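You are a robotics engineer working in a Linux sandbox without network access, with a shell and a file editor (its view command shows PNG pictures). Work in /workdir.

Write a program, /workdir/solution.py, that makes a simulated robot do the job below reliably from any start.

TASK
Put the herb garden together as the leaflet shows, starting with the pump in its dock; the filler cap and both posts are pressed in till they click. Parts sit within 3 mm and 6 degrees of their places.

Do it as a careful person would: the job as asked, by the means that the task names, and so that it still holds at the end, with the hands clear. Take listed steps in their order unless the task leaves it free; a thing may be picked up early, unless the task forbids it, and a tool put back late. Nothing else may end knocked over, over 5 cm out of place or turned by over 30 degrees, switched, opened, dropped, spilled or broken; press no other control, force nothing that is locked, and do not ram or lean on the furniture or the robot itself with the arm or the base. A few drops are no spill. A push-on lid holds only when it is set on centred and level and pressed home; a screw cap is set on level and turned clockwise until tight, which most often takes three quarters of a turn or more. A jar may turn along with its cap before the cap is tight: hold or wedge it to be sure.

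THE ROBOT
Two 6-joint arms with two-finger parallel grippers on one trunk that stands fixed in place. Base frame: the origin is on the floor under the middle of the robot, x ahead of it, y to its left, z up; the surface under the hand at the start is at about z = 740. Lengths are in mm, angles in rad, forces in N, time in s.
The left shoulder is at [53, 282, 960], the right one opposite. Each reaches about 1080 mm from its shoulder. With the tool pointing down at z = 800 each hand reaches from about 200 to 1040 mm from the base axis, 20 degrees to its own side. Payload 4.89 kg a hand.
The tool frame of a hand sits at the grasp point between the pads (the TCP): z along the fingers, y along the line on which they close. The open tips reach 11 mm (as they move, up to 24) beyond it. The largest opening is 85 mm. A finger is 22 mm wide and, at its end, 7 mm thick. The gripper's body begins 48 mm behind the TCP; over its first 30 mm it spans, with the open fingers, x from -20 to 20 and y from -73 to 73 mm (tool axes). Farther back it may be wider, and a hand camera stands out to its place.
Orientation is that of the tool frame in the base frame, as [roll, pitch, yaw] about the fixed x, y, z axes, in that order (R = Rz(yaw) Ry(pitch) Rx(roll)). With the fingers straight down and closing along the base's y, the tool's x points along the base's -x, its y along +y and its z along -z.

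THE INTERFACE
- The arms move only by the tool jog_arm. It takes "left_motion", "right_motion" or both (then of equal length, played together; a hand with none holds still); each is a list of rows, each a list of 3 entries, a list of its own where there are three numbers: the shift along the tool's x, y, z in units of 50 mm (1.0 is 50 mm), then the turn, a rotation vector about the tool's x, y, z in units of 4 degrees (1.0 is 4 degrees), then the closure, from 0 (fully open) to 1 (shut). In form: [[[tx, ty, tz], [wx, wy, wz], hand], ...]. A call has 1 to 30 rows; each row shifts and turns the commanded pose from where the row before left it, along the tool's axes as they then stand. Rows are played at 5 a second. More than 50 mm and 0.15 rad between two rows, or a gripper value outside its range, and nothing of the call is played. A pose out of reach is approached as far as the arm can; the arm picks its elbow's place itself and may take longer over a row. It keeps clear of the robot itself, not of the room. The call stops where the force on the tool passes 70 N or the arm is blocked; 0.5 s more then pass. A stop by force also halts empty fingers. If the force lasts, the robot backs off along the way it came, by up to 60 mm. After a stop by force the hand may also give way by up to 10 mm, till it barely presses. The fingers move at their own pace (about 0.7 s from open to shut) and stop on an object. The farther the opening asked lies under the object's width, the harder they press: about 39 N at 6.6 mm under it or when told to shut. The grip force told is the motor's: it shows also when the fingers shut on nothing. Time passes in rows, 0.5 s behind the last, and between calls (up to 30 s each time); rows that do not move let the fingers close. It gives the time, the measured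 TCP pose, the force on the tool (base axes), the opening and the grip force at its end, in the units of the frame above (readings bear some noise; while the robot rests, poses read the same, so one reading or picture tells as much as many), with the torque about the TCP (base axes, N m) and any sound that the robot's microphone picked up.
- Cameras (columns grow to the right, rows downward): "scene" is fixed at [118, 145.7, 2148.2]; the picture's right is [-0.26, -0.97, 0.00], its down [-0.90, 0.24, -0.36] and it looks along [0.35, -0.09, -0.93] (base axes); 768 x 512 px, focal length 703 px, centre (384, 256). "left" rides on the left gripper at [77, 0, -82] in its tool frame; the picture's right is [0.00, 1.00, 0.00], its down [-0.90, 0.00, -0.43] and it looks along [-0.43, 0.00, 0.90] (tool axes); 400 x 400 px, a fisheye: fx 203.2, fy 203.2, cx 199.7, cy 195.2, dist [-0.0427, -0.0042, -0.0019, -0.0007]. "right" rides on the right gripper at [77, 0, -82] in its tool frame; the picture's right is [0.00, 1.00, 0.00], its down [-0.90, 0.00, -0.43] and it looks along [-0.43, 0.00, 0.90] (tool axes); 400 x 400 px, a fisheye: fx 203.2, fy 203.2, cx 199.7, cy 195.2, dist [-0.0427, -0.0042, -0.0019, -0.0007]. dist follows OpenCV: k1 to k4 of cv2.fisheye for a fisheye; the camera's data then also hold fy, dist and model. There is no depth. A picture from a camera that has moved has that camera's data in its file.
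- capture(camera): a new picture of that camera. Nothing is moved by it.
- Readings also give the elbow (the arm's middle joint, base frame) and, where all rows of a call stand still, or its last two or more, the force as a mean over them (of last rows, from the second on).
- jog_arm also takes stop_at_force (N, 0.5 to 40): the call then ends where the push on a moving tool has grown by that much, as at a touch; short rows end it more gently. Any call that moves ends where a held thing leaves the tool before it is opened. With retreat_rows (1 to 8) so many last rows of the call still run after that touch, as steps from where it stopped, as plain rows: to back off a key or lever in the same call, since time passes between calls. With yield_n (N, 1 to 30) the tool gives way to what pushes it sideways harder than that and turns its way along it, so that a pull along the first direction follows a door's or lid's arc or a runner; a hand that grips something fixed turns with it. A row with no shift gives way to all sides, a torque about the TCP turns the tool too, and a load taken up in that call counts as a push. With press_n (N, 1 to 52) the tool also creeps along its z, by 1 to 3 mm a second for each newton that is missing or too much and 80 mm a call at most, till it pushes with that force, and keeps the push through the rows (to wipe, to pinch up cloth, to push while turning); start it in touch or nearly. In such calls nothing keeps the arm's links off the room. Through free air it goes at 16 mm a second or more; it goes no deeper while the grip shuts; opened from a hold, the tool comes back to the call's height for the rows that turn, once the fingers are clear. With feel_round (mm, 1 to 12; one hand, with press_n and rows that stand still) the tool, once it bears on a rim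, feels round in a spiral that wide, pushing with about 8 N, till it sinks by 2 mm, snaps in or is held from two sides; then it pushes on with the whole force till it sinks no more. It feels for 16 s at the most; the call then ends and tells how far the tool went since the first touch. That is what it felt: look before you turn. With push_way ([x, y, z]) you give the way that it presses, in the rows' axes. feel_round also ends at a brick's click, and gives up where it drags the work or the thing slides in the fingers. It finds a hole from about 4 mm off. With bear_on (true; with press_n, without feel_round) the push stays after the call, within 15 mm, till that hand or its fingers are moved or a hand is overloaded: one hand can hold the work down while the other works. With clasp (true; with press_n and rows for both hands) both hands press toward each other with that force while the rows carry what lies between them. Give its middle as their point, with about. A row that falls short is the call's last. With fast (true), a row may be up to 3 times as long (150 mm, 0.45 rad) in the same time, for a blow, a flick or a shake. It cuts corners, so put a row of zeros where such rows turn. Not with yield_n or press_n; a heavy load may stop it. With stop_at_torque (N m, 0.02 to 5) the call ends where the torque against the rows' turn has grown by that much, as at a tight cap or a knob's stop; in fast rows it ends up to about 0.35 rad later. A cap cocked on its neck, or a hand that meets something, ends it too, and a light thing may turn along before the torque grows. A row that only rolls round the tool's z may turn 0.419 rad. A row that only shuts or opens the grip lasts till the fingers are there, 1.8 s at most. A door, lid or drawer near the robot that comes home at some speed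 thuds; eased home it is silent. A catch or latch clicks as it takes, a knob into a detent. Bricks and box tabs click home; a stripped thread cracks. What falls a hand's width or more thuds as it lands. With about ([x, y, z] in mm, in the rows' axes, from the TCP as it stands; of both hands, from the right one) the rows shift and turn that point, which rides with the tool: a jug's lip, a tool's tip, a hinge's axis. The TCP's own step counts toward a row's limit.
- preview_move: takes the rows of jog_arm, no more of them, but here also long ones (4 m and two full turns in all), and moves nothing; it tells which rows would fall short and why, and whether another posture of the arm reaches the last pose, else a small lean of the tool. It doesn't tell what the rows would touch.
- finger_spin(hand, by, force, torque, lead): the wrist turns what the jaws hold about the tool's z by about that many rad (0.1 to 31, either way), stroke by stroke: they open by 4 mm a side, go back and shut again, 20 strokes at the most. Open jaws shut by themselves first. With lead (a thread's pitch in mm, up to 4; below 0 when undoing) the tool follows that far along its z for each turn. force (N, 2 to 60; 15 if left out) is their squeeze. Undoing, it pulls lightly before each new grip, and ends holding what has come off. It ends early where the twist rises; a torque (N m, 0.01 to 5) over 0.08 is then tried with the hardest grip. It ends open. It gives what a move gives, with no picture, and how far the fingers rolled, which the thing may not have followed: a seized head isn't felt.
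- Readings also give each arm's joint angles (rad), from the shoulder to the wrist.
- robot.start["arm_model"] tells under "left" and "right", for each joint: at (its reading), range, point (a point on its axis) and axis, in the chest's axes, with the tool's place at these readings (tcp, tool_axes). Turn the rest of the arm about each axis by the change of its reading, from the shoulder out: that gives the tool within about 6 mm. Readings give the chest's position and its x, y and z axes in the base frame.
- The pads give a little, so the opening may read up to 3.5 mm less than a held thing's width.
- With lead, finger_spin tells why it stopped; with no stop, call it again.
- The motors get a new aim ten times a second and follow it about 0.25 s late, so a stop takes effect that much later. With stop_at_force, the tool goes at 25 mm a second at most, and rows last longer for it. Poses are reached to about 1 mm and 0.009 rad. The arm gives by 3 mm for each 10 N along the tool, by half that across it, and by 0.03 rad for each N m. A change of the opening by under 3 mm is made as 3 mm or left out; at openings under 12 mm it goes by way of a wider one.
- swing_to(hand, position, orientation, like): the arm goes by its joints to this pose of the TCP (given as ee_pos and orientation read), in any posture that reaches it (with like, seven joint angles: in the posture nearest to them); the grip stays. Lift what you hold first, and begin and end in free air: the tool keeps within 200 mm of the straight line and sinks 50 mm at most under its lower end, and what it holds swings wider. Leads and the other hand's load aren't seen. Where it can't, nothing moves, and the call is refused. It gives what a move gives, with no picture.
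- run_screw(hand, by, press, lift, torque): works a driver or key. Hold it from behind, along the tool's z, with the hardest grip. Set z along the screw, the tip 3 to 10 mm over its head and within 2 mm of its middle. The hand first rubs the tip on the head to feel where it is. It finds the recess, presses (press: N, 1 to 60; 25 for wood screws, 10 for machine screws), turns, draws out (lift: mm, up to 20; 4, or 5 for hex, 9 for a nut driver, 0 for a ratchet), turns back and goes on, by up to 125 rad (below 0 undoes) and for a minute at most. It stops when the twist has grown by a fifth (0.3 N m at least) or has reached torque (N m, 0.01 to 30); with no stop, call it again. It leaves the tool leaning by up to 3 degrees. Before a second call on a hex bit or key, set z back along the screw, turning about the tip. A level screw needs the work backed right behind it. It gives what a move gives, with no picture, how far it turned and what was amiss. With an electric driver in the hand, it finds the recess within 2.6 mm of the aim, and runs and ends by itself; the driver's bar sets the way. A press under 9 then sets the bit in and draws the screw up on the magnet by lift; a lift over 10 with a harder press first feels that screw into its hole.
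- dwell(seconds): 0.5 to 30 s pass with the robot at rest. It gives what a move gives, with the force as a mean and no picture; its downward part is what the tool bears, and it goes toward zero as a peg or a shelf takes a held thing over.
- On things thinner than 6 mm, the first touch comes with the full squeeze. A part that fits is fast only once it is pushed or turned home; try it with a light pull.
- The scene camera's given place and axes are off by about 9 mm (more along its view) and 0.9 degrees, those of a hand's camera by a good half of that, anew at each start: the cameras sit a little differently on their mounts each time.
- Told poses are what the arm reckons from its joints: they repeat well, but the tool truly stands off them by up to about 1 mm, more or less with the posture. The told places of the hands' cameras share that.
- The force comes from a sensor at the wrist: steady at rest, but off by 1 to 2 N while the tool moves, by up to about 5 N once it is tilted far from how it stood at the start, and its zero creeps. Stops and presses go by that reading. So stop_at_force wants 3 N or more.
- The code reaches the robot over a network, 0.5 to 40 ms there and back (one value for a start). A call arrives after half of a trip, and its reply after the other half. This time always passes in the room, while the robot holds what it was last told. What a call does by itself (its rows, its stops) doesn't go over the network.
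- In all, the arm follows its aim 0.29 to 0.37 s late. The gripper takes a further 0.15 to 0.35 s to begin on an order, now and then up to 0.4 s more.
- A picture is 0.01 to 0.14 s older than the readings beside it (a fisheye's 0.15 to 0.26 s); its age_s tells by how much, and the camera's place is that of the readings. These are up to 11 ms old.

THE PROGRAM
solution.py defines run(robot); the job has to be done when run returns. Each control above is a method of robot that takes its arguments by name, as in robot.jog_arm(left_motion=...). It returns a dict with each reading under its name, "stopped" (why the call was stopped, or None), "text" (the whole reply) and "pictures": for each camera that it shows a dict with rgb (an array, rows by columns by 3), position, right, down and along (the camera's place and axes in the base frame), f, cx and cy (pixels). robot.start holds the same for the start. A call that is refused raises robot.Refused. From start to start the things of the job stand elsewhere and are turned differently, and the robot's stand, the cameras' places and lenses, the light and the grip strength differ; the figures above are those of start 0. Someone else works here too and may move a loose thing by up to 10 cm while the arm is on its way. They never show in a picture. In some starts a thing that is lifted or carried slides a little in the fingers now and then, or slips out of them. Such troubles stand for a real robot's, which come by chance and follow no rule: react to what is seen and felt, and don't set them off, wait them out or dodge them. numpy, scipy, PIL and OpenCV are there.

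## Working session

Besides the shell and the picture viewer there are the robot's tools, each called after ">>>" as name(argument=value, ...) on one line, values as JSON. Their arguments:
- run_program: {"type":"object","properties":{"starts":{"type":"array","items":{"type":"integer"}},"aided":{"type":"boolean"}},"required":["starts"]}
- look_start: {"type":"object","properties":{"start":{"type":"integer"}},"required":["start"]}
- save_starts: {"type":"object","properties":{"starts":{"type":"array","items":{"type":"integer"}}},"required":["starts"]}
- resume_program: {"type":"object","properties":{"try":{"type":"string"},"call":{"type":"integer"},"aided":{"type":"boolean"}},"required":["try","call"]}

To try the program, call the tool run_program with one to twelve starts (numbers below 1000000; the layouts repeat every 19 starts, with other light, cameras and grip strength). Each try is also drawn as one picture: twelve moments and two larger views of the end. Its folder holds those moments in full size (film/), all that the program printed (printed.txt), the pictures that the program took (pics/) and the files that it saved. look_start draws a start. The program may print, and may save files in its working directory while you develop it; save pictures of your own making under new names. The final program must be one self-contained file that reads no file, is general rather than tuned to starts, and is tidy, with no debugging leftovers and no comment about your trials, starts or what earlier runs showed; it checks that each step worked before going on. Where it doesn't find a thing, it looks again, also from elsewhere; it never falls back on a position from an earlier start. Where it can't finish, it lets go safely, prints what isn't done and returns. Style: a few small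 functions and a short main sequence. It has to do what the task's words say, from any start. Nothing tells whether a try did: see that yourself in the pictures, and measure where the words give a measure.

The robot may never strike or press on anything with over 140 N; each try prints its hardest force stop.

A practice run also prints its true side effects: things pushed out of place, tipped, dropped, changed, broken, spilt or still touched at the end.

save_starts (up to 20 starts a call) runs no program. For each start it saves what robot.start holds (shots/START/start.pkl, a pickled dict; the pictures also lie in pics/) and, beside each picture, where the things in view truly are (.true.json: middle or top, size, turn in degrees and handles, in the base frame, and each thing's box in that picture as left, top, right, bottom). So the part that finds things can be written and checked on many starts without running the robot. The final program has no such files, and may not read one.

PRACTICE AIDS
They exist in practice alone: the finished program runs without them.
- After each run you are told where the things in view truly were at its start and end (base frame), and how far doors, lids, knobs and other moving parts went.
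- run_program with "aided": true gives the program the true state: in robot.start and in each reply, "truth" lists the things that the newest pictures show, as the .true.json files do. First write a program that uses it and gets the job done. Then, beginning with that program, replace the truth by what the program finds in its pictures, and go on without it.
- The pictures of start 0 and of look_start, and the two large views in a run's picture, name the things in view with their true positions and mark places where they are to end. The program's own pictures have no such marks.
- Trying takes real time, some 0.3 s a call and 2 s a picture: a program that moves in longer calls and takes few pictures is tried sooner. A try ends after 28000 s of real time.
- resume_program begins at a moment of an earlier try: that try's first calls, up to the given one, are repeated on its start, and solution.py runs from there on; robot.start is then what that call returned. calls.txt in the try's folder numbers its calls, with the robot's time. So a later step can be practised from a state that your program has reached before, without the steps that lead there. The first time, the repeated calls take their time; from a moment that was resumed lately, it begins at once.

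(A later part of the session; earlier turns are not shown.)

```bash
cd /workdir && cat src/e_search.py src/f_bench.py
```

```text
# ---------------------------------------------------------------- searching

SEEN = 0.42  # the match from which a part counts as seen


def slack(kind, shift, height=0, tilt=0):
    """How far each of a pose's numbers may be off for such a part."""
    yaw = 0 if kind.round else max(shift / 2, tilt)
    return np.array([shift, shift, height, yaw, tilt, tilt])


def score(shape, pose, views):
    return match(shape, pose[None], views)[0]


def middle(kind, pose):
    return carry(pose, kind.shape[:, :3]).mean(0)


def offset(kind, pose, goal):
    """How far the part is from the goal, at its farthest point."""
    points = kind.shape[:, :3] * ((0, 0, 1) if kind.round else 1)
    return norm(carry(goal @ frame(yaw=kind.turns), points) - carry(pose, points), axis=-1).max(-1).min()


def search(kind, views, around, span, count=1):
    """Up to count poses near the given one, within the span (x, y), at which such a part stands level."""
    step = 12 if kind.size > 100 else 5
    turn = np.degrees(step / kind.size)
    turns = [0] if kind.round else np.arange(-(30 // turn), 30 // turn + 1) * turn
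    x, y, yaw = combinations(*(np.arange(-half, half + 1, step) for half in span), turns)
    found = []
    for pose in peaks(kind.shape, frame(x, y) @ around @ frame(yaw=yaw), views, 0.7 * step + 1, count + 2, kind.size + 10):
        pose = climb(kind.shape, pose, views, slack(kind, step / 2))
        pose = fit(kind.shape, pose, views, slack(kind, 3, 0 if kind.size > 100 else 3))
        found.append((score(kind.shape, pose, views), pose))
    return [pose for value, pose in sorted(found, key=lambda entry: -entry[0]) if value > SEEN][:count]


def resting(kind, poses, things):
    """The poses, raised or lowered till the part just touches what stands under it."""
    points = carry(poses, thinned(kind.shape, 60)[:, :3])
    points = np.concatenate([points, poses[:, None, :3, 3]], 1)
    corner = points.min((0, 1))
    cells = ((points - corner) / 3).round().astype(int)
    grid = corner + 3 * np.stack(np.indices((*cells.max((0, 1))[:2] + 1, 1)), -1)[:, :, 0]
    heights = np.full(grid.shape[:2], float(TABLE))
    for thing in things:
        for body in thing.kind.bodies if thing.pose[2, 2] > 0.98 else []:
            under = beside(carry(inv(thing.pose), grid), body) < 0
            heights[under] = heights[under].clip(thing.pose[2, 3] + body[4])
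    return raised(poses, (heights[cells[..., 0], cells[..., 1]] - points[..., 2]).max(1))


def scatter(kind, around, span, things, count=40000):
    """Random poses in which a part that fell near the given one may have come to rest: standing, lying or leaning."""
    x, y, yaw = RANDOM.normal(size=(3, count)) * np.array([[span], [span], [15]])
    tilt = np.choose(RANDOM.integers(4, size=count), [0, 90, 90 * RANDOM.random(count), 180 * RANDOM.random(count) ** 2])
    toward = RANDOM.choice(kind.turns if kind.round else [0, 90, 180, 270], count)
    poses = frame(around[0, 3] + x, around[1, 3] + y, TABLE, numbers(around)[3] + yaw + toward, tilt) @ frame(yaw=-toward)
    return resting(kind, poses, things)


def refine(kind, pose, views):
    """The match and pose of a part that is roughly at the pose and may be tilted; it is taken as level if that fits as well."""
    pose = climb(kind.shape, pose, views, slack(kind, 5, 5, 500 / max(kind.size, kind.height / 2, 40)))
    pose = fit(kind.shape, pose, views, slack(kind, 3, 3, 4))
    found = [(score(kind.shape, pose, views), pose)]
    if angle(pose[:3, 2], UP) < 20:
        level = frame(*middle(kind, pose), numbers(pose)[3]) @ frame(*-middle(kind, frame()))
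        level = fit(kind.shape, level, views, slack(kind, 3, 3))
        found.append((score(kind.shape, level, views) + 0.06, level))
    return max(found, key=lambda entry: entry[0])


def hunt(kind, seeds, seats, views, things):
    """Likely poses of a part, the likeliest first, from rough seeds and from seats that it may have fallen into."""
    found = [refine(kind, pose, views) for pose in peaks(kind.shape, seeds, views, 5, 20, 12)]
    found = [entry for entry in found if clearances(things, middle(kind, entry[1])[None]).min() > 3]
    found += [entry for seat in seats for entry in [refine(kind, seat, views)] if gap(entry[1], seat) < 15]
    return [pose for value, pose in sorted(found, key=lambda entry: -entry[0]) if value > 0.8 * SEEN]
# ---------------------------------------------------------------- the work

PROBES = sorted(zip(*combinations(1.2 * np.arange(-3, 4), 1.2 * np.arange(-2, 3))), key=lambda p: np.hypot(0.8 * p[0], p[1]))[:17]


class Bench:
    """The hands and what they have seen of the work place."""

    def __init__(self, robot):
        self.left, self.right = self.hands = Hand(robot, 'left'), Hand(robot, 'right')
        self.things, self.bases, self.explored = [], {}, False

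    def obstacles(self, *left_out):
        return [thing for thing in self.things if thing.lost is None and thing not in left_out]

    def open_steps(self):
        return [step for step in STEPS if not any(thing.step is step for thing in self.things)]

    def mate(self, step):
        return self.bases[step.base].pose @ step.place

    def seat(self, step):
        return raised(self.mate(step), step.height)

    def travel(self, hand, *stops):
        """Brings the other hand out of the way and this one through the stops."""
        for other in self.hands:
            if other is not hand and gap(other.aim, other.rest) > 10:
                other.move(*route(other, other.rest, self.obstacles(other.held)), other.rest)
        hand.move(*route(hand, stops[0], self.obstacles(hand.held)), *stops)

    def look_from(self, hand, x, y, z, yaw):
        """A view from this place, or from the nearest one toward the hand's rest that is free."""
        poses = frame(*np.linspace((x, y, z), hand.rest[:3, 3], 30).T, yaw) @ DOWN
        hand.opening = 85
        self.travel(hand, poses[np.argmin(risk(hand, poses, 85, self.obstacles(), 10).clip(12))])
        return hand.look()

    def look_at(self, hand, spot, distance, side=UP, like=DOWN):
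        hand.opening = 85
        self.travel(hand, viewpoint(hand, spot, distance, side, like, self.obstacles()))
        return hand.look()

    def look_around(self, spot, distance):
        """Views of the spot from three sides, by the nearer hand."""
        hand = self.left if spot[1] > self.bases[ROOM].pose[1, 3] else self.right
        sides = frame(yaw=RANDOM.uniform(-30, 30) + np.array([60, 180, 300]), pitch=25)[:, :3, 2]
        return [self.look_at(hand, spot, distance, side) for side in sides]

    def locate(self, hand, kind, shape, pose, tool):
        """The pose of a shape that is expected at the given one, from a close view; None where it is not there."""
        size, points = abs(shape[:, :2]).max(), carry(pose, shape[:, :3])
        view = self.look_at(hand, np.r_[points.mean(0)[:2], points[:, 2].max()], max(125, 1.3 * size), like=tool)
        long_part = shape is kind.shape and size > 100
        found = fit(shape, pose, [view], slack(kind, 2, 2 * long_part, 1 * long_part))
        return found if score(shape, found, [view]) > SEEN else None

    # ------------------------------------------------------------ taking stock

    def calibrate(self, hand, thing, height):
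        """Finds how the camera really sits on the hand, from views of a large part."""
        spots = [(thing.pose @ frame(along))[:2, 3] for along in (60, 0, -60)]
        yaws, mount = (-100, 5, 100) if hand is self.left else (-90, 15, 110), hand.mount
        views = [self.look_from(hand, *spot, height, yaw) for spot, yaw in zip(spots, yaws)]
        views.append(self.look_from(hand, *spots[1], height + 100, -20 * hand.out))
        pose = fit(thing.kind.shape, thing.pose, views, slack(thing.kind, 8), (6, 6, 10, 0.6, 0.6, 0.6), (14, 9, 6, 4, 2.5, 1.5, 1.5))
        if score(thing.kind.shape, pose, views) < SEEN:
            hand.mount = mount
            raise Trouble(f'the {hand.side} camera does not see the {thing.kind.name} clearly')
        thing.pose = pose

    def survey(self, hand, x, y):
        """Finds the tray near this place and the parts on and about it."""
        height, wanted, views = 1010 if hand is self.left else 950, LOOSE_PARTS[hand.side], []
        for spots in ([(-110, -30, 0), (0, -10, 60), (90, -30, -25)], [(110, 20, 20), (-20, 50, -60), (-170, 30, 30)]):
            views += [self.look_from(hand, x + dx, y + hand.out * dy, height, hand.out * yaw) for dx, dy, yaw in spots]
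            trays = search(TRAYS[hand.side], views, frame(x, y, TABLE), (120, 120))
            found = [Thing(kind, pose) for kind, count in wanted.items()
                     for pose in search(kind, views, frame(x, y, TRAY), (260, 210), count)]
            if trays and len(found) == sum(wanted.values()):
                break
        for thing in found:
            on_tray = all(beside(carry(inv(pose), thing.pose[None, :3, 3]), TRAYS[hand.side].bodies[0]) < 0 for pose in trays)
            thing.pose[2, 3] = TRAY if on_tray else TABLE
            thing.pose = fit(thing.kind.shape, thing.pose, views, slack(thing.kind, 3))
        for kind, count in wanted.items():
            missing = count - sum(thing.kind is kind for thing in found)
            found += [Thing(kind, frame(x, y, TRAY), lost=frame(x, y, TRAY)) for _ in range(missing)]
        self.things += found + [Thing(TRAYS[hand.side], pose) for pose in trays]

    def explore(self):
        """Finds the tank and the deck, calibrates both cameras on them and surveys the trays."""
        self.right.move(self.right.rest)
        views = []
        for x, y in ((700, 150), (820, 250), (600, 50), (600, 350)):
            self.left.move(frame(x, y, 1060) @ DOWN)
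            views.append(self.left.look())
            decks = search(DECK, views, frame(780, 250, TRAY), (220, 250))
            tanks = search(TANK, views, frame(820, 0, TABLE, -90), (220, 220))
            if decks and tanks:
                break
        else:
            raise Trouble('the tank or the deck was not found')
        tank, deck, room = self.things = [Thing(TANK, tanks[0]), Thing(DECK, decks[0]), Thing(ROOM, raised(tanks[0], -TABLE))]
        self.bases = {thing.kind: thing for thing in self.things}
        self.calibrate(self.left, deck, 870)
        tank.pose = fit(TANK.shape, tank.pose, views, slack(TANK, 8), reaches=(9, 6, 4, 2.5))
        room.pose = raised(tank.pose, -TABLE)
        self.survey(self.left, *deck.pose[:2, 3] + (0, 140))
        self.calibrate(self.right, tank, 890)
        self.survey(self.right, *tank.pose[:2, 3] + (-20, -330))
        self.explored = True

    def inspect(self):
        """Finds the garden anew and checks that the parts on top are still in their seats."""
        seated = [thing for thing in self.things if thing.step]
        base = self.bases[DECK if self.bases[DECK].step else TANK]
        outline = Kind(base.kind.name, PLATE if base.step else TANK.shape, [])
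        views = self.look_around(base.pose[:3, 3], 280)
        poses = search(outline, views, base.pose, (120, 120))
        if not poses:
            raise Trouble(f'the {base.kind.name} was not found')
        shift = poses[0] @ inv(base.pose)
        for thing in [self.bases[TANK], *seated]:
            thing.pose = shift @ thing.pose
        for thing in seated:
            kind, later = thing.kind, STEPS[STEPS.index(thing.step) + 1:]
            covered = any(other.step in later and norm((other.pose - thing.pose)[:2, 3]) < 10 for other in seated)
            if kind.clicks or covered or kind is DECK or thing.step.base is not base.kind:
                continue
            pose = fit(kind.shape, thing.pose, views, slack(kind, 2))
            if gap(pose, thing.pose) > 4 or max(score(kind.shape, pose, [view]) for view in views) < SEEN:
                thing.step, thing.lost = None, thing.pose

    def find(self, thing):
        """Looks for a lost thing, first near where it was lost and then all about."""
        kind, near, views = thing.kind, thing.lost, []
        seats = [thing.pose] + [self.seat(step) for step in self.open_steps() if step.kind is kind]
        for span, distance in ((60, 260), (150, 400)):
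            views += self.look_around(np.r_[near[:2, 3], TRAY + 30], distance)
            for pose in hunt(kind, scatter(kind, near, span, self.obstacles()), seats, views, self.obstacles())[:1]:
                self.things.append(Thing(kind, pose))
                try:
                    value, pose = refine(kind, pose, self.look_around(middle(kind, pose), max(150, 1.4 * kind.size)))
                finally:
                    self.things.pop()
                if value > SEEN:
                    thing.pose, thing.lost = pose, None
                    return
        raise Trouble(f'the {kind.name} was not found')

    def take_stock(self):
        if self.explored:
            self.inspect()
        else:
            self.explore()
        for thing in [thing for thing in self.things if thing.lost is not None]:
            self.find(thing)

    # ------------------------------------------------------------ handling

    def take(self, hand, thing, grasp):
        """Grips the thing and lifts it."""
        kind = thing.kind
        pose = self.locate(hand, kind, kind.shape, thing.pose, thing.pose @ grasp)
        if pose is None or gap(pose, thing.pose) > 6:
            thing.lost = thing.pose
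            raise Trouble(f'the {kind.name} is not where it was')
        thing.pose, tool = pose, pose @ grasp
        thing.tried.append(tool)
        above = frame(*unit(UP - tool[2, 1] * tool[:3, 1]) * headroom(thing, tool)) @ tool
        hand.opening = kind.width + 10
        self.travel(hand, raised(above, 20), above)
        thing.lost = pose
        if hand.creep(tool, 4, 5):
            raise Trouble(f'the fingers met something beside the {kind.name}')
        hand.grip(0)
        if abs(hand.width - kind.width) > 5:
            raise Trouble(f'the fingers did not get the {kind.name}')
        x, _, z, _, pitch, _ = numbers(inv(hand.pose) @ tool)
        thing.lost, hand.held, hand.hold = None, thing, frame(x, 0, z, pitch=pitch) @ inv(grasp)
        hand.move(overhead(hand.aim, kind))

    def lower(self, hand, target):
        """Lowers what is held to the target; where it lands on a rim, tries again a little aside."""
        kind, heading = hand.held.kind, frame(yaw=numbers(target)[3])
        height = kind.entry + 8
        for x, y in PROBES:
            aim = frame(*(heading @ frame(x, y))[:3, 3]) @ target
            hand.move(raised(hand.aim, target[2, 3] + height - hand.aim[2, 3]), raised(aim, height))
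            error = (aim @ hand.hold - hand.pose @ hand.hold)[:2, 3]
            hand.creep(frame(*error * (norm(error) > 0.5), -7) @ aim, 1.5, 9)
            height = hand.pose[2, 3] - target[2, 3]
            if height < kind.play:
                return
            height += min(kind.entry, 14) + 2
        raise Trouble(f'the {kind.name} does not go into its seat')

    def put(self, hand, goal, press=False):
        """Sets the held thing down at the goal and lets go; gives the tool's pose there."""
        thing, kind = hand.held, hand.held.kind
        _, target = release(hand, kind, hand.hold, goal, self.obstacles(thing))
        self.travel(hand, overhead(target, kind), raised(target, kind.entry + 15))
        hand.clicked = False
        self.lower(hand, target)
        if press and not hand.clicked:
            hand.creep(raised(hand.aim, -12), 1.5, 30)
        thing.pose, thing.tried, hand.held = target @ hand.hold, [], None
        hand.grip(kind.width + 10)
        hand.move(raised(hand.aim, headroom(thing, hand.aim) + 15))
        return target

    def push_home(self, hand, thing, tool):
        """Presses on the thing's top with the shut finger tips, and tells whether it is home."""
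        edge = frame(-11 * np.clip(10 * tool[2, 0], -1, 1), 0, tip(0))
        target = frame(*(raised(thing.pose, thing.kind.height) - tool @ edge)[:3, 3]) @ tool
        hand.opening, hand.clicked = 0, False
        self.travel(hand, raised(target, 50), raised(target, 20))
        hand.creep(raised(target, -15), 1.5, 35)
        home = hand.clicked or abs(hand.pose[2, 3] - target[2, 3]) < 1.5
        hand.move(raised(target, 50))
        return home

    def relay(self, thing, goal):
        """Moves the thing to a free spot before the tank where that makes the way to the goal easier."""
        kind, others = thing.kind, self.obstacles(thing)
        best = plan(self.hands, thing, goal, others)[0] - 10, None
        if best[0] < 40:
            return
        x, yaw = combinations((0, -70, 70), (0, 90, 180, 270) if kind.rest else (0,) if kind.round else (0, 90))
        centred = frame(*-middle(kind, frame())[:2], -kind.height / 2)
        for spot in resting(kind, self.bases[ROOM].pose @ frame(x, -150, TABLE, yaw, kind.rest) @ centred, []):
            if clearances(others, carry(raised(spot, 3), kind.shape[:, :3])).min() < 2 or offset(kind, thing.pose, spot) < 10:
                continue
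            onward = plan(self.hands, Thing(kind, spot), goal, others)[0]
            if onward < best[0]:
                cost, hand, grasp = plan(self.hands, thing, spot, others)
                if np.hypot(cost, onward) < best[0] and hand:
                    best = np.hypot(cost, onward), (hand, grasp, spot)
        if best[1]:
            hand, grasp, spot = best[1]
            self.take(hand, thing, grasp)
            self.put(hand, spot)
            if kind.rest:
                thing.lost = thing.pose
                self.find(thing)

    def install(self, step):
        """Brings a loose part into the step's seat and checks that it sits there."""
        kind, goal = step.kind, self.seat(step)
        loose = [thing for thing in self.things if thing.kind is kind and not thing.step]
        thing = min(loose, key=lambda thing: (gap(thing.pose, goal) > 20, thing.pose[2, 2] > 0.99, thing.pose[0, 3]))
        if kind.clicks or offset(kind, thing.pose, goal) > 4:
            self.relay(thing, goal)
            _, hand, grasp = plan(self.hands, thing, goal, self.obstacles(thing))
            if not hand:
                thing.lost = thing.pose
                raise Trouble(f'no hand can bring the {kind.name} to its seat')
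            _, tool = release(hand, kind, inv(grasp), goal, self.obstacles(thing))
            mate = self.locate(hand, kind, step.mate, self.mate(step), tool)
            if mate is None:
                raise Trouble(f'the seat of the {kind.name} does not show')
            goal = raised(mate, step.height)
            self.take(hand, thing, grasp)
            tool = self.put(hand, goal, kind.clicks)
            if kind.clicks:
                pose = thing.pose if hand.clicked or self.push_home(hand, thing, tool) else None
            else:
                pose = self.locate(hand, kind, kind.shape, thing.pose, tool)
            if pose is None or offset(kind, pose, goal) > 4:
                thing.lost = thing.pose
                raise Trouble(f'the {kind.name} does not sit right')
            thing.pose = pose
        thing.step = step
        if kind is DECK:
            thing.pose = frame(*numbers(thing.pose)[:2], goal[2, 3], numbers(thing.pose)[3])
            self.calibrate(self.right, thing, 900)

    def let_go(self, hand):
        """Puts what the hand holds back where it came from, and gets the hand clear."""
        thing = hand.held
        if thing:
            with suppress(Trouble):
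                hand.move(overhead(hand.aim, thing.kind))
                self.travel(hand, overhead(thing.tried[-1], thing.kind), raised(thing.tried[-1], thing.kind.entry + 15))
            with suppress(Trouble):
                hand.creep(raised(hand.aim, TABLE - hand.aim[2, 3]), 3, 8)
            thing.lost, hand.held = hand.pose @ hand.hold, None
        if gap(hand.aim, hand.rest) > 10:
            with suppress(Trouble):
                hand.grip(max(hand.opening, hand.width + 10))
                hand.move(raised(hand.aim, max(60, 900 - hand.aim[2, 3])))


def headroom(thing, tool):
    """How far the tool has to rise for the finger tips to be clear above the thing."""
    top = carry(thing.pose, thing.kind.shape[:, :3] * (1, 1, thing.kind.height / thing.kind.shape[:, 2].max()))[:, 2].max()
    balls = gripper(thing.kind.width + 10)
    return top + 12 - (carry(tool, balls[:, :3])[:, 2] - balls[:, 3]).min()


def run(robot):
    bench = Bench(robot)
    for _ in range(15):
        try:
            bench.take_stock()
            for step in bench.open_steps():
                bench.install(step)
            break
        except Trouble as trouble:
            print(f'Looking again, as {trouble}.')
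            for hand in bench.hands:
                bench.let_go(hand)
    for hand in bench.hands:
        with suppress(Trouble):
            bench.travel(hand, hand.rest)
    for step in bench.open_steps():
        print(f'Not done: the {step.kind.name} is not in its place.')
```

```bash
cd /workdir; cat dev/mk.sh; cat dev/trace.py; cat dev/drops.py; cat dev/sum.py
```

```text
#!/bin/bash
# dev/mk.sh final | dev/mk.sh [run dir to resume from] ; practice drops come from dev/drops.py
cd /workdir; python - "$@" <<'Q'
import glob,sys
s='\n'.join(open(f).read() for f in sorted(glob.glob('src/*.py')))
if 'final' not in sys.argv: s+=open('dev/trace.py').read()+f'_RESUME={(sys.argv[1:] or [None])[0]!r}\n'+open('dev/drops.py').read()
open('solution.py','w').write(s); compile(s,'s','exec'); print(len(s.split('\n')),'lines')
Q


# ======== development tracing (not part of the final program)
import pickle, time, traceback, sys, glob, os
_NM={'pump':'water pump','light bar':'light bar','filler cap':'filler cap','float stick':'float stick','pellet':'peat pellet','basket':'grow basket','dome':'sprout dome','deck':'grow deck'}
_KINDS={k.name:k for k in (TANK,ROOM,PUMP,DECK,BASKET,PELLET,DOME,CAP,FLOAT,POST,BAR)}; _KINDS.update(TRAYS); _KN={v:k for k,v in _KINDS.items()}
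_LOG=[]; _STATES=[]; _TXT=open('trace.txt','w'); _B=[]; _START=int(os.getcwd().split('start')[-1])
np.set_printoptions(precision=1,suppress=True,linewidth=220)
def _say(*a): print(*a,file=_TXT,flush=True)
def _true(reply,kind,p):
    c=[t for t in reply.get('truth') or [] if t['name']==_NM.get(kind.name)]
    return min(c,key=lambda t:norm(np.array(t['centre'])-p)) if c else None
def _err(reply,kind,pose):
    mid=(pose@frame(z=kind.height/2))[:3,3]; t=_true(reply,kind,mid)
    return '-' if t is None else f"true-est {np.array(t['centre'])-mid} tilt {t['tilt']}"+('' if kind.round else f" yaw {(t['yaw']-numbers(pose)[3]+90)%180-90:.1f}")
def _caller():
    f=sys._getframe(2); n=[]
    while f and len(n)<3:
        if not f.f_code.co_name.startswith(('_','<')): n.append(f.f_code.co_name)
        f=f.f_back
    return '/'.join(n[::-1])
def _things(s): return [(_KN[t.kind],t.pose.copy(),t.step and STEPS.index(t.step),t.lost) for t in s.things]
def _pose(k,p): return f'{(p@frame(z=k.height/2))[:3,3]} tilt {angle(p[:3,2],UP):.0f}'
_CALLS=[0]; _LAST=[{}]; _STEP=[None]
def _wrap():
    play,look,read=Hand.play,Hand.look,Hand.read
    def _play(s,poses,**k):
        held=s.held; t0=s.reply['t']
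        try: return play(s,poses,**k)
        finally:
            _CALLS[0]+=s.reply['t']!=t0; r=s.reply['stopped']; _LAST[0]=s.reply
            r0=r and ('touch' if 'changed by as much' in r else r[:200])
            _say(f"  #{_CALLS[0]} t{s.reply['t']:.0f} {s.side[0]} {_caller()} n{len(poses)} {numbers(s.pose@DOWN)} lag{(s.pose-poses[-1])[:3,3]} w{s.width:.1f} F{s.force}",(f'HELD {(s.pose@s.hold)[:3,3]} '+_err(s.reply,held.kind,s.pose@s.hold)) if held else '',('STOP '+r0) if r else '',f"HEARD {s.reply['heard']}" if s.reply.get('heard') else '')
    def _look(s):
        r=s.robot.capture(camera=s.side); _CALLS[0]+=1; pic=r['pictures'][s.side]; _LAST[0]=r
        _LOG.append(dict(name=_caller(),call=_CALLS[0],side=s.side,pic=pic,pose=s.pose,width=s.width,truth=r.get('truth'),mount=s.mount,things=_things(_B[0]),step=_STEP[0]))
        _say(f'  #{_CALLS[0]} pic {len(_LOG)-1}'); _B[0]._view=View(s,pic); return _B[0]._view
    Hand.play,Hand.look=_play,_look
    def after(name,note):
        f=getattr(Bench,name)
        def _g(s,*a,**k):
            try: r=f(s,*a,**k)
            except Trouble as e:
                if not hasattr(e,'said'): _say('TROUBLE',name,e); e.said=1
                raise
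            _say(name.upper(),note(s,r,*a)); return r
        setattr(Bench,name,_g)
    init=Bench.__init__
    def _init(s,r):
        if r.start['t']>0: r.start['pictures']=pickle.load(open('/workdir/shots/0/start.pkl','rb'))['pictures']
        init(s,r); _B.append(s); s._m=[h.mount for h in s.hands]
    Bench.__init__=_init
    g=globals(); fit0,plan0,refine0=g['fit'],g['plan'],g['refine']; last=[None]; fits=[]
    def _fit(*a,**k): last[0]=fit0(*a,**k); return last[0]
    def _plan(hands,thing,goal,o):
        r=plan0(hands,thing,goal,o); last.append(f"{r[1] and r[1].side[0]}{r[0]:.0f}"); return r
    def _refine(kind,pose,views):
        r=refine0(kind,pose,views); fits.append(r); return r
    g['fit'],g['plan'],g['refine']=_fit,_plan,_refine
    after('calibrate',lambda s,r,h,t,*a:f"{h.side} {np.round(numbers(inv(s._m[s.hands.index(h)])@h.mount),2).tolist()} {np.round(numbers(t.pose),2).tolist()} "+_err(_LAST[0],t.kind,t.pose))
    after('survey',lambda s,r,h,*a:'\n    '.join(['']+[f'{t.kind.name} {numbers(t.pose)[:4]} '+('LOST' if t.lost is not None else _err(_LAST[0],t.kind,t.pose)) for t in s.things if t.kind in LOOSE_PARTS[h.side] or t.kind is TRAYS[h.side]]))
    def _conf(s,r,hand,kind,shape,pose,tool):
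        q=last[0]; _LOG[-1]['confirm']=(kind.name,shape is kind.shape,pose,q)
        return f"{kind.name} {'part' if shape is kind.shape else 'mate'} {numbers(q)[:4]} moved {(numbers(q)-numbers(pose))} m{score(shape,q,[s._view]):.2f} "+(_err(_LAST[0],kind,q) if shape is kind.shape else '')
    after('locate',_conf)
    after('lower',lambda s,r,h,t,*a:f'{h.held.kind.name} foot-goal {(h.pose@h.hold-t@h.hold)[:3,3]}')
    after('push_home',lambda s,r,*a:r)
    def _found(s,r,t):
        o=f"{t.kind.name} {_pose(t.kind,t.pose)} m{fits[-1][0]:.2f} {_err(_LAST[0],t.kind,t.pose)} | others {np.sort([f[0] for f in fits[:-1]])[::-1][:6].round(2).tolist()}"; fits.clear(); return o
    after('find',_found)
    after('inspect',lambda s,r:f"{numbers(s.bases[TANK].pose)[:4]} lost {[t.kind.name for t in s.things if t.lost is not None]}")
    after('take',lambda s,r,h,t,g_:f"{t.kind.name} {h.side} pitch {numbers(g_@DOWN)[4]:.0f} plan {last[-1]}")
    after('install',lambda s,r,step:step.kind.name); after('explore',lambda s,r:'')
    inst=Bench.install
    def _inst(s,step):
        _STEP[0]=STEPS.index(step)
        _STATES.append(dict(call=_CALLS[0],t=max(h.reply['t'] for h in s.hands),step=_STEP[0],things=_things(s),hands=[(h.aim,h.opening,h.mount) for h in s.hands]))
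        _say(f'STEP {_STEP[0]} {step.kind.name} at call {_CALLS[0]}'); return inst(s,step)
    Bench.install=_inst
    ex=Bench.explore
    def _ex(s):
        t=s.left.reply['t']
        if not _RESUME: return ex(s)
        st=min(pickle.load(open(f'/workdir/runs/{_RESUME}/states.pkl','rb')),key=lambda x:abs(x['t']-t))
        s.things=[Thing(_KINDS[k],p,None if i is None else STEPS[i],l) for k,p,i,l in st['things']]; _CALLS[0]=st['call']
        s.bases={t.kind:t for t in s.things if t.kind in (TANK,DECK,ROOM)}; s.explored=True
        for h,(a,o,m) in zip(s.hands,st['hands']): h.aim,h.opening,h.mount=a,o,m
        _say('RESUMED',st['step'],st['t'],t)
    Bench.explore=_ex
    travel=Bench.travel; drops=dict(_DROPS.get(_START,{}))
    def _travel(s,hand,*stops):
        if hand.held and _STEP[0] in drops:   # practice: let go on the way
            poses=hand.path([*route(hand,stops[0],s.obstacles(hand.held)),stops[0]],25); k=max(1,int(len(poses)*drops.pop(_STEP[0])))
            thing,hand.held=hand.held,None
            if k>4: hand.play(poses[:k-4][-30:]) if k<=34 else (hand.play(poses[:k-34]),hand.play(poses[k-34:k-4]))
            rows=poses[max(k-4,0):k+2]; out=[]; aim=hand.aim
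            for i,p in enumerate(rows):
                d=inv(aim)@p; aim=p
                out.append([list(d[:3,3]/50),list(Rotation.from_matrix(d[:3,:3]).as_rotvec(degrees=True)/4),1 if i<len(rows)-4 else 1-(thing.kind.width+14)/85])
            hand.read(hand.robot.jog_arm(**{hand.side+'_motion':out})); _CALLS[0]+=1; hand.aim=hand.pose; hand.opening=thing.kind.width+14
            thing.lost=hand.pose@hand.hold; raise Trouble(f'the {thing.kind.name} was let go for practice')
        return travel(s,hand,*stops)
    Bench.travel=_travel
_run=run; _print=print; print=lambda *a,**k:_print(*a,**{"file":_TXT,"flush":True,**k})
def run(robot):
    t0=time.time(); _wrap()
    try: _run(robot)
    except Exception: _say(traceback.format_exc()); _print("EXC",traceback.format_exc()[-120:])
    if _B: _say('OPEN',[STEPS.index(s) for s in _B[0].open_steps()])
    pickle.dump(_LOG,open('log.pkl','wb')); pickle.dump(_STATES,open('states.pkl','wb')); _say('real',time.time()-t0,'cpu',time.process_time())
_DROPS={}
import sys,re,glob
# one line per step: scores, probes, depth; -q prints only steps with something unusual
quiet='-q' in sys.argv
for d in [g.split('/')[-1] for a in sys.argv[1:] if a!='-q' for g in sorted(glob.glob(f'/workdir/runs/{a}' if 'start' in a else f'/workdir/runs/{a}_*'))]:
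    cur=dict(h='explore',c=[],n=0,odd=False); out=[cur]; tail=''; t=0
    for l in open(f'/workdir/runs/{d}/trace.txt'):
        m=re.match(r'  #\d+ t(\d+)',l); t=m[1] if m else t
        if l.startswith('STEP'):
            cur=dict(h=l.split(' at call')[0][5:]+'@'+l.split()[-1],c=[],n=0,odd=False); out.append(cur)
        elif l.startswith('LOCATE'):
            m=re.search(r'(part|mate) \[.*?\] moved \[(.*?)\] m([\d.-]+) ?(true-est \[(.*?)\])?',l); mv=m[2].split()
            cur['c'].append(f"{m[1][0]}{m[3]}({mv[0]},{mv[1]})"+(f"e({','.join(m[5].split()[:2])})" if m[5] and not quiet else '')); cur['odd']|=float(m[3])<0.5
        elif 'lower/creep' in l: cur['n']+=1
        elif l.startswith('TAKE'): cur['c'].append(l.split()[-5][0]+l.split()[-3])
        elif l.startswith('LOWER'): cur['c'].append(f"n{cur['n']}["+' '.join(l.split('[')[1].split(']')[0].split())+']'); cur['odd']|=cur['n']>1; cur['n']=0
        elif l.startswith('TROUBLE'): cur['c'].append('!! '+l[8:100].strip()); cur['odd']=True
        elif l.startswith(('FIND','INSPECT','PUSH')): cur['c'].append('\n      '+' '.join(l.split())); cur['odd']=True
        elif 'LOST' in l: cur['c'].append(l.split()[0]+' LOST'); cur['odd']=True
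        elif l.startswith(('OPEN','real','Traceback')): tail+=' '+l.strip()[:22]
        if 'HEARD' in l: cur['c'].append(l.split('HEARD ')[1].strip()+('*' if 'put/creep' in l else ''))
    print('==',d,'t',t,tail)
    for c in out:
        if c['odd'] or not quiet: print(c['h'],*c['c'])
```

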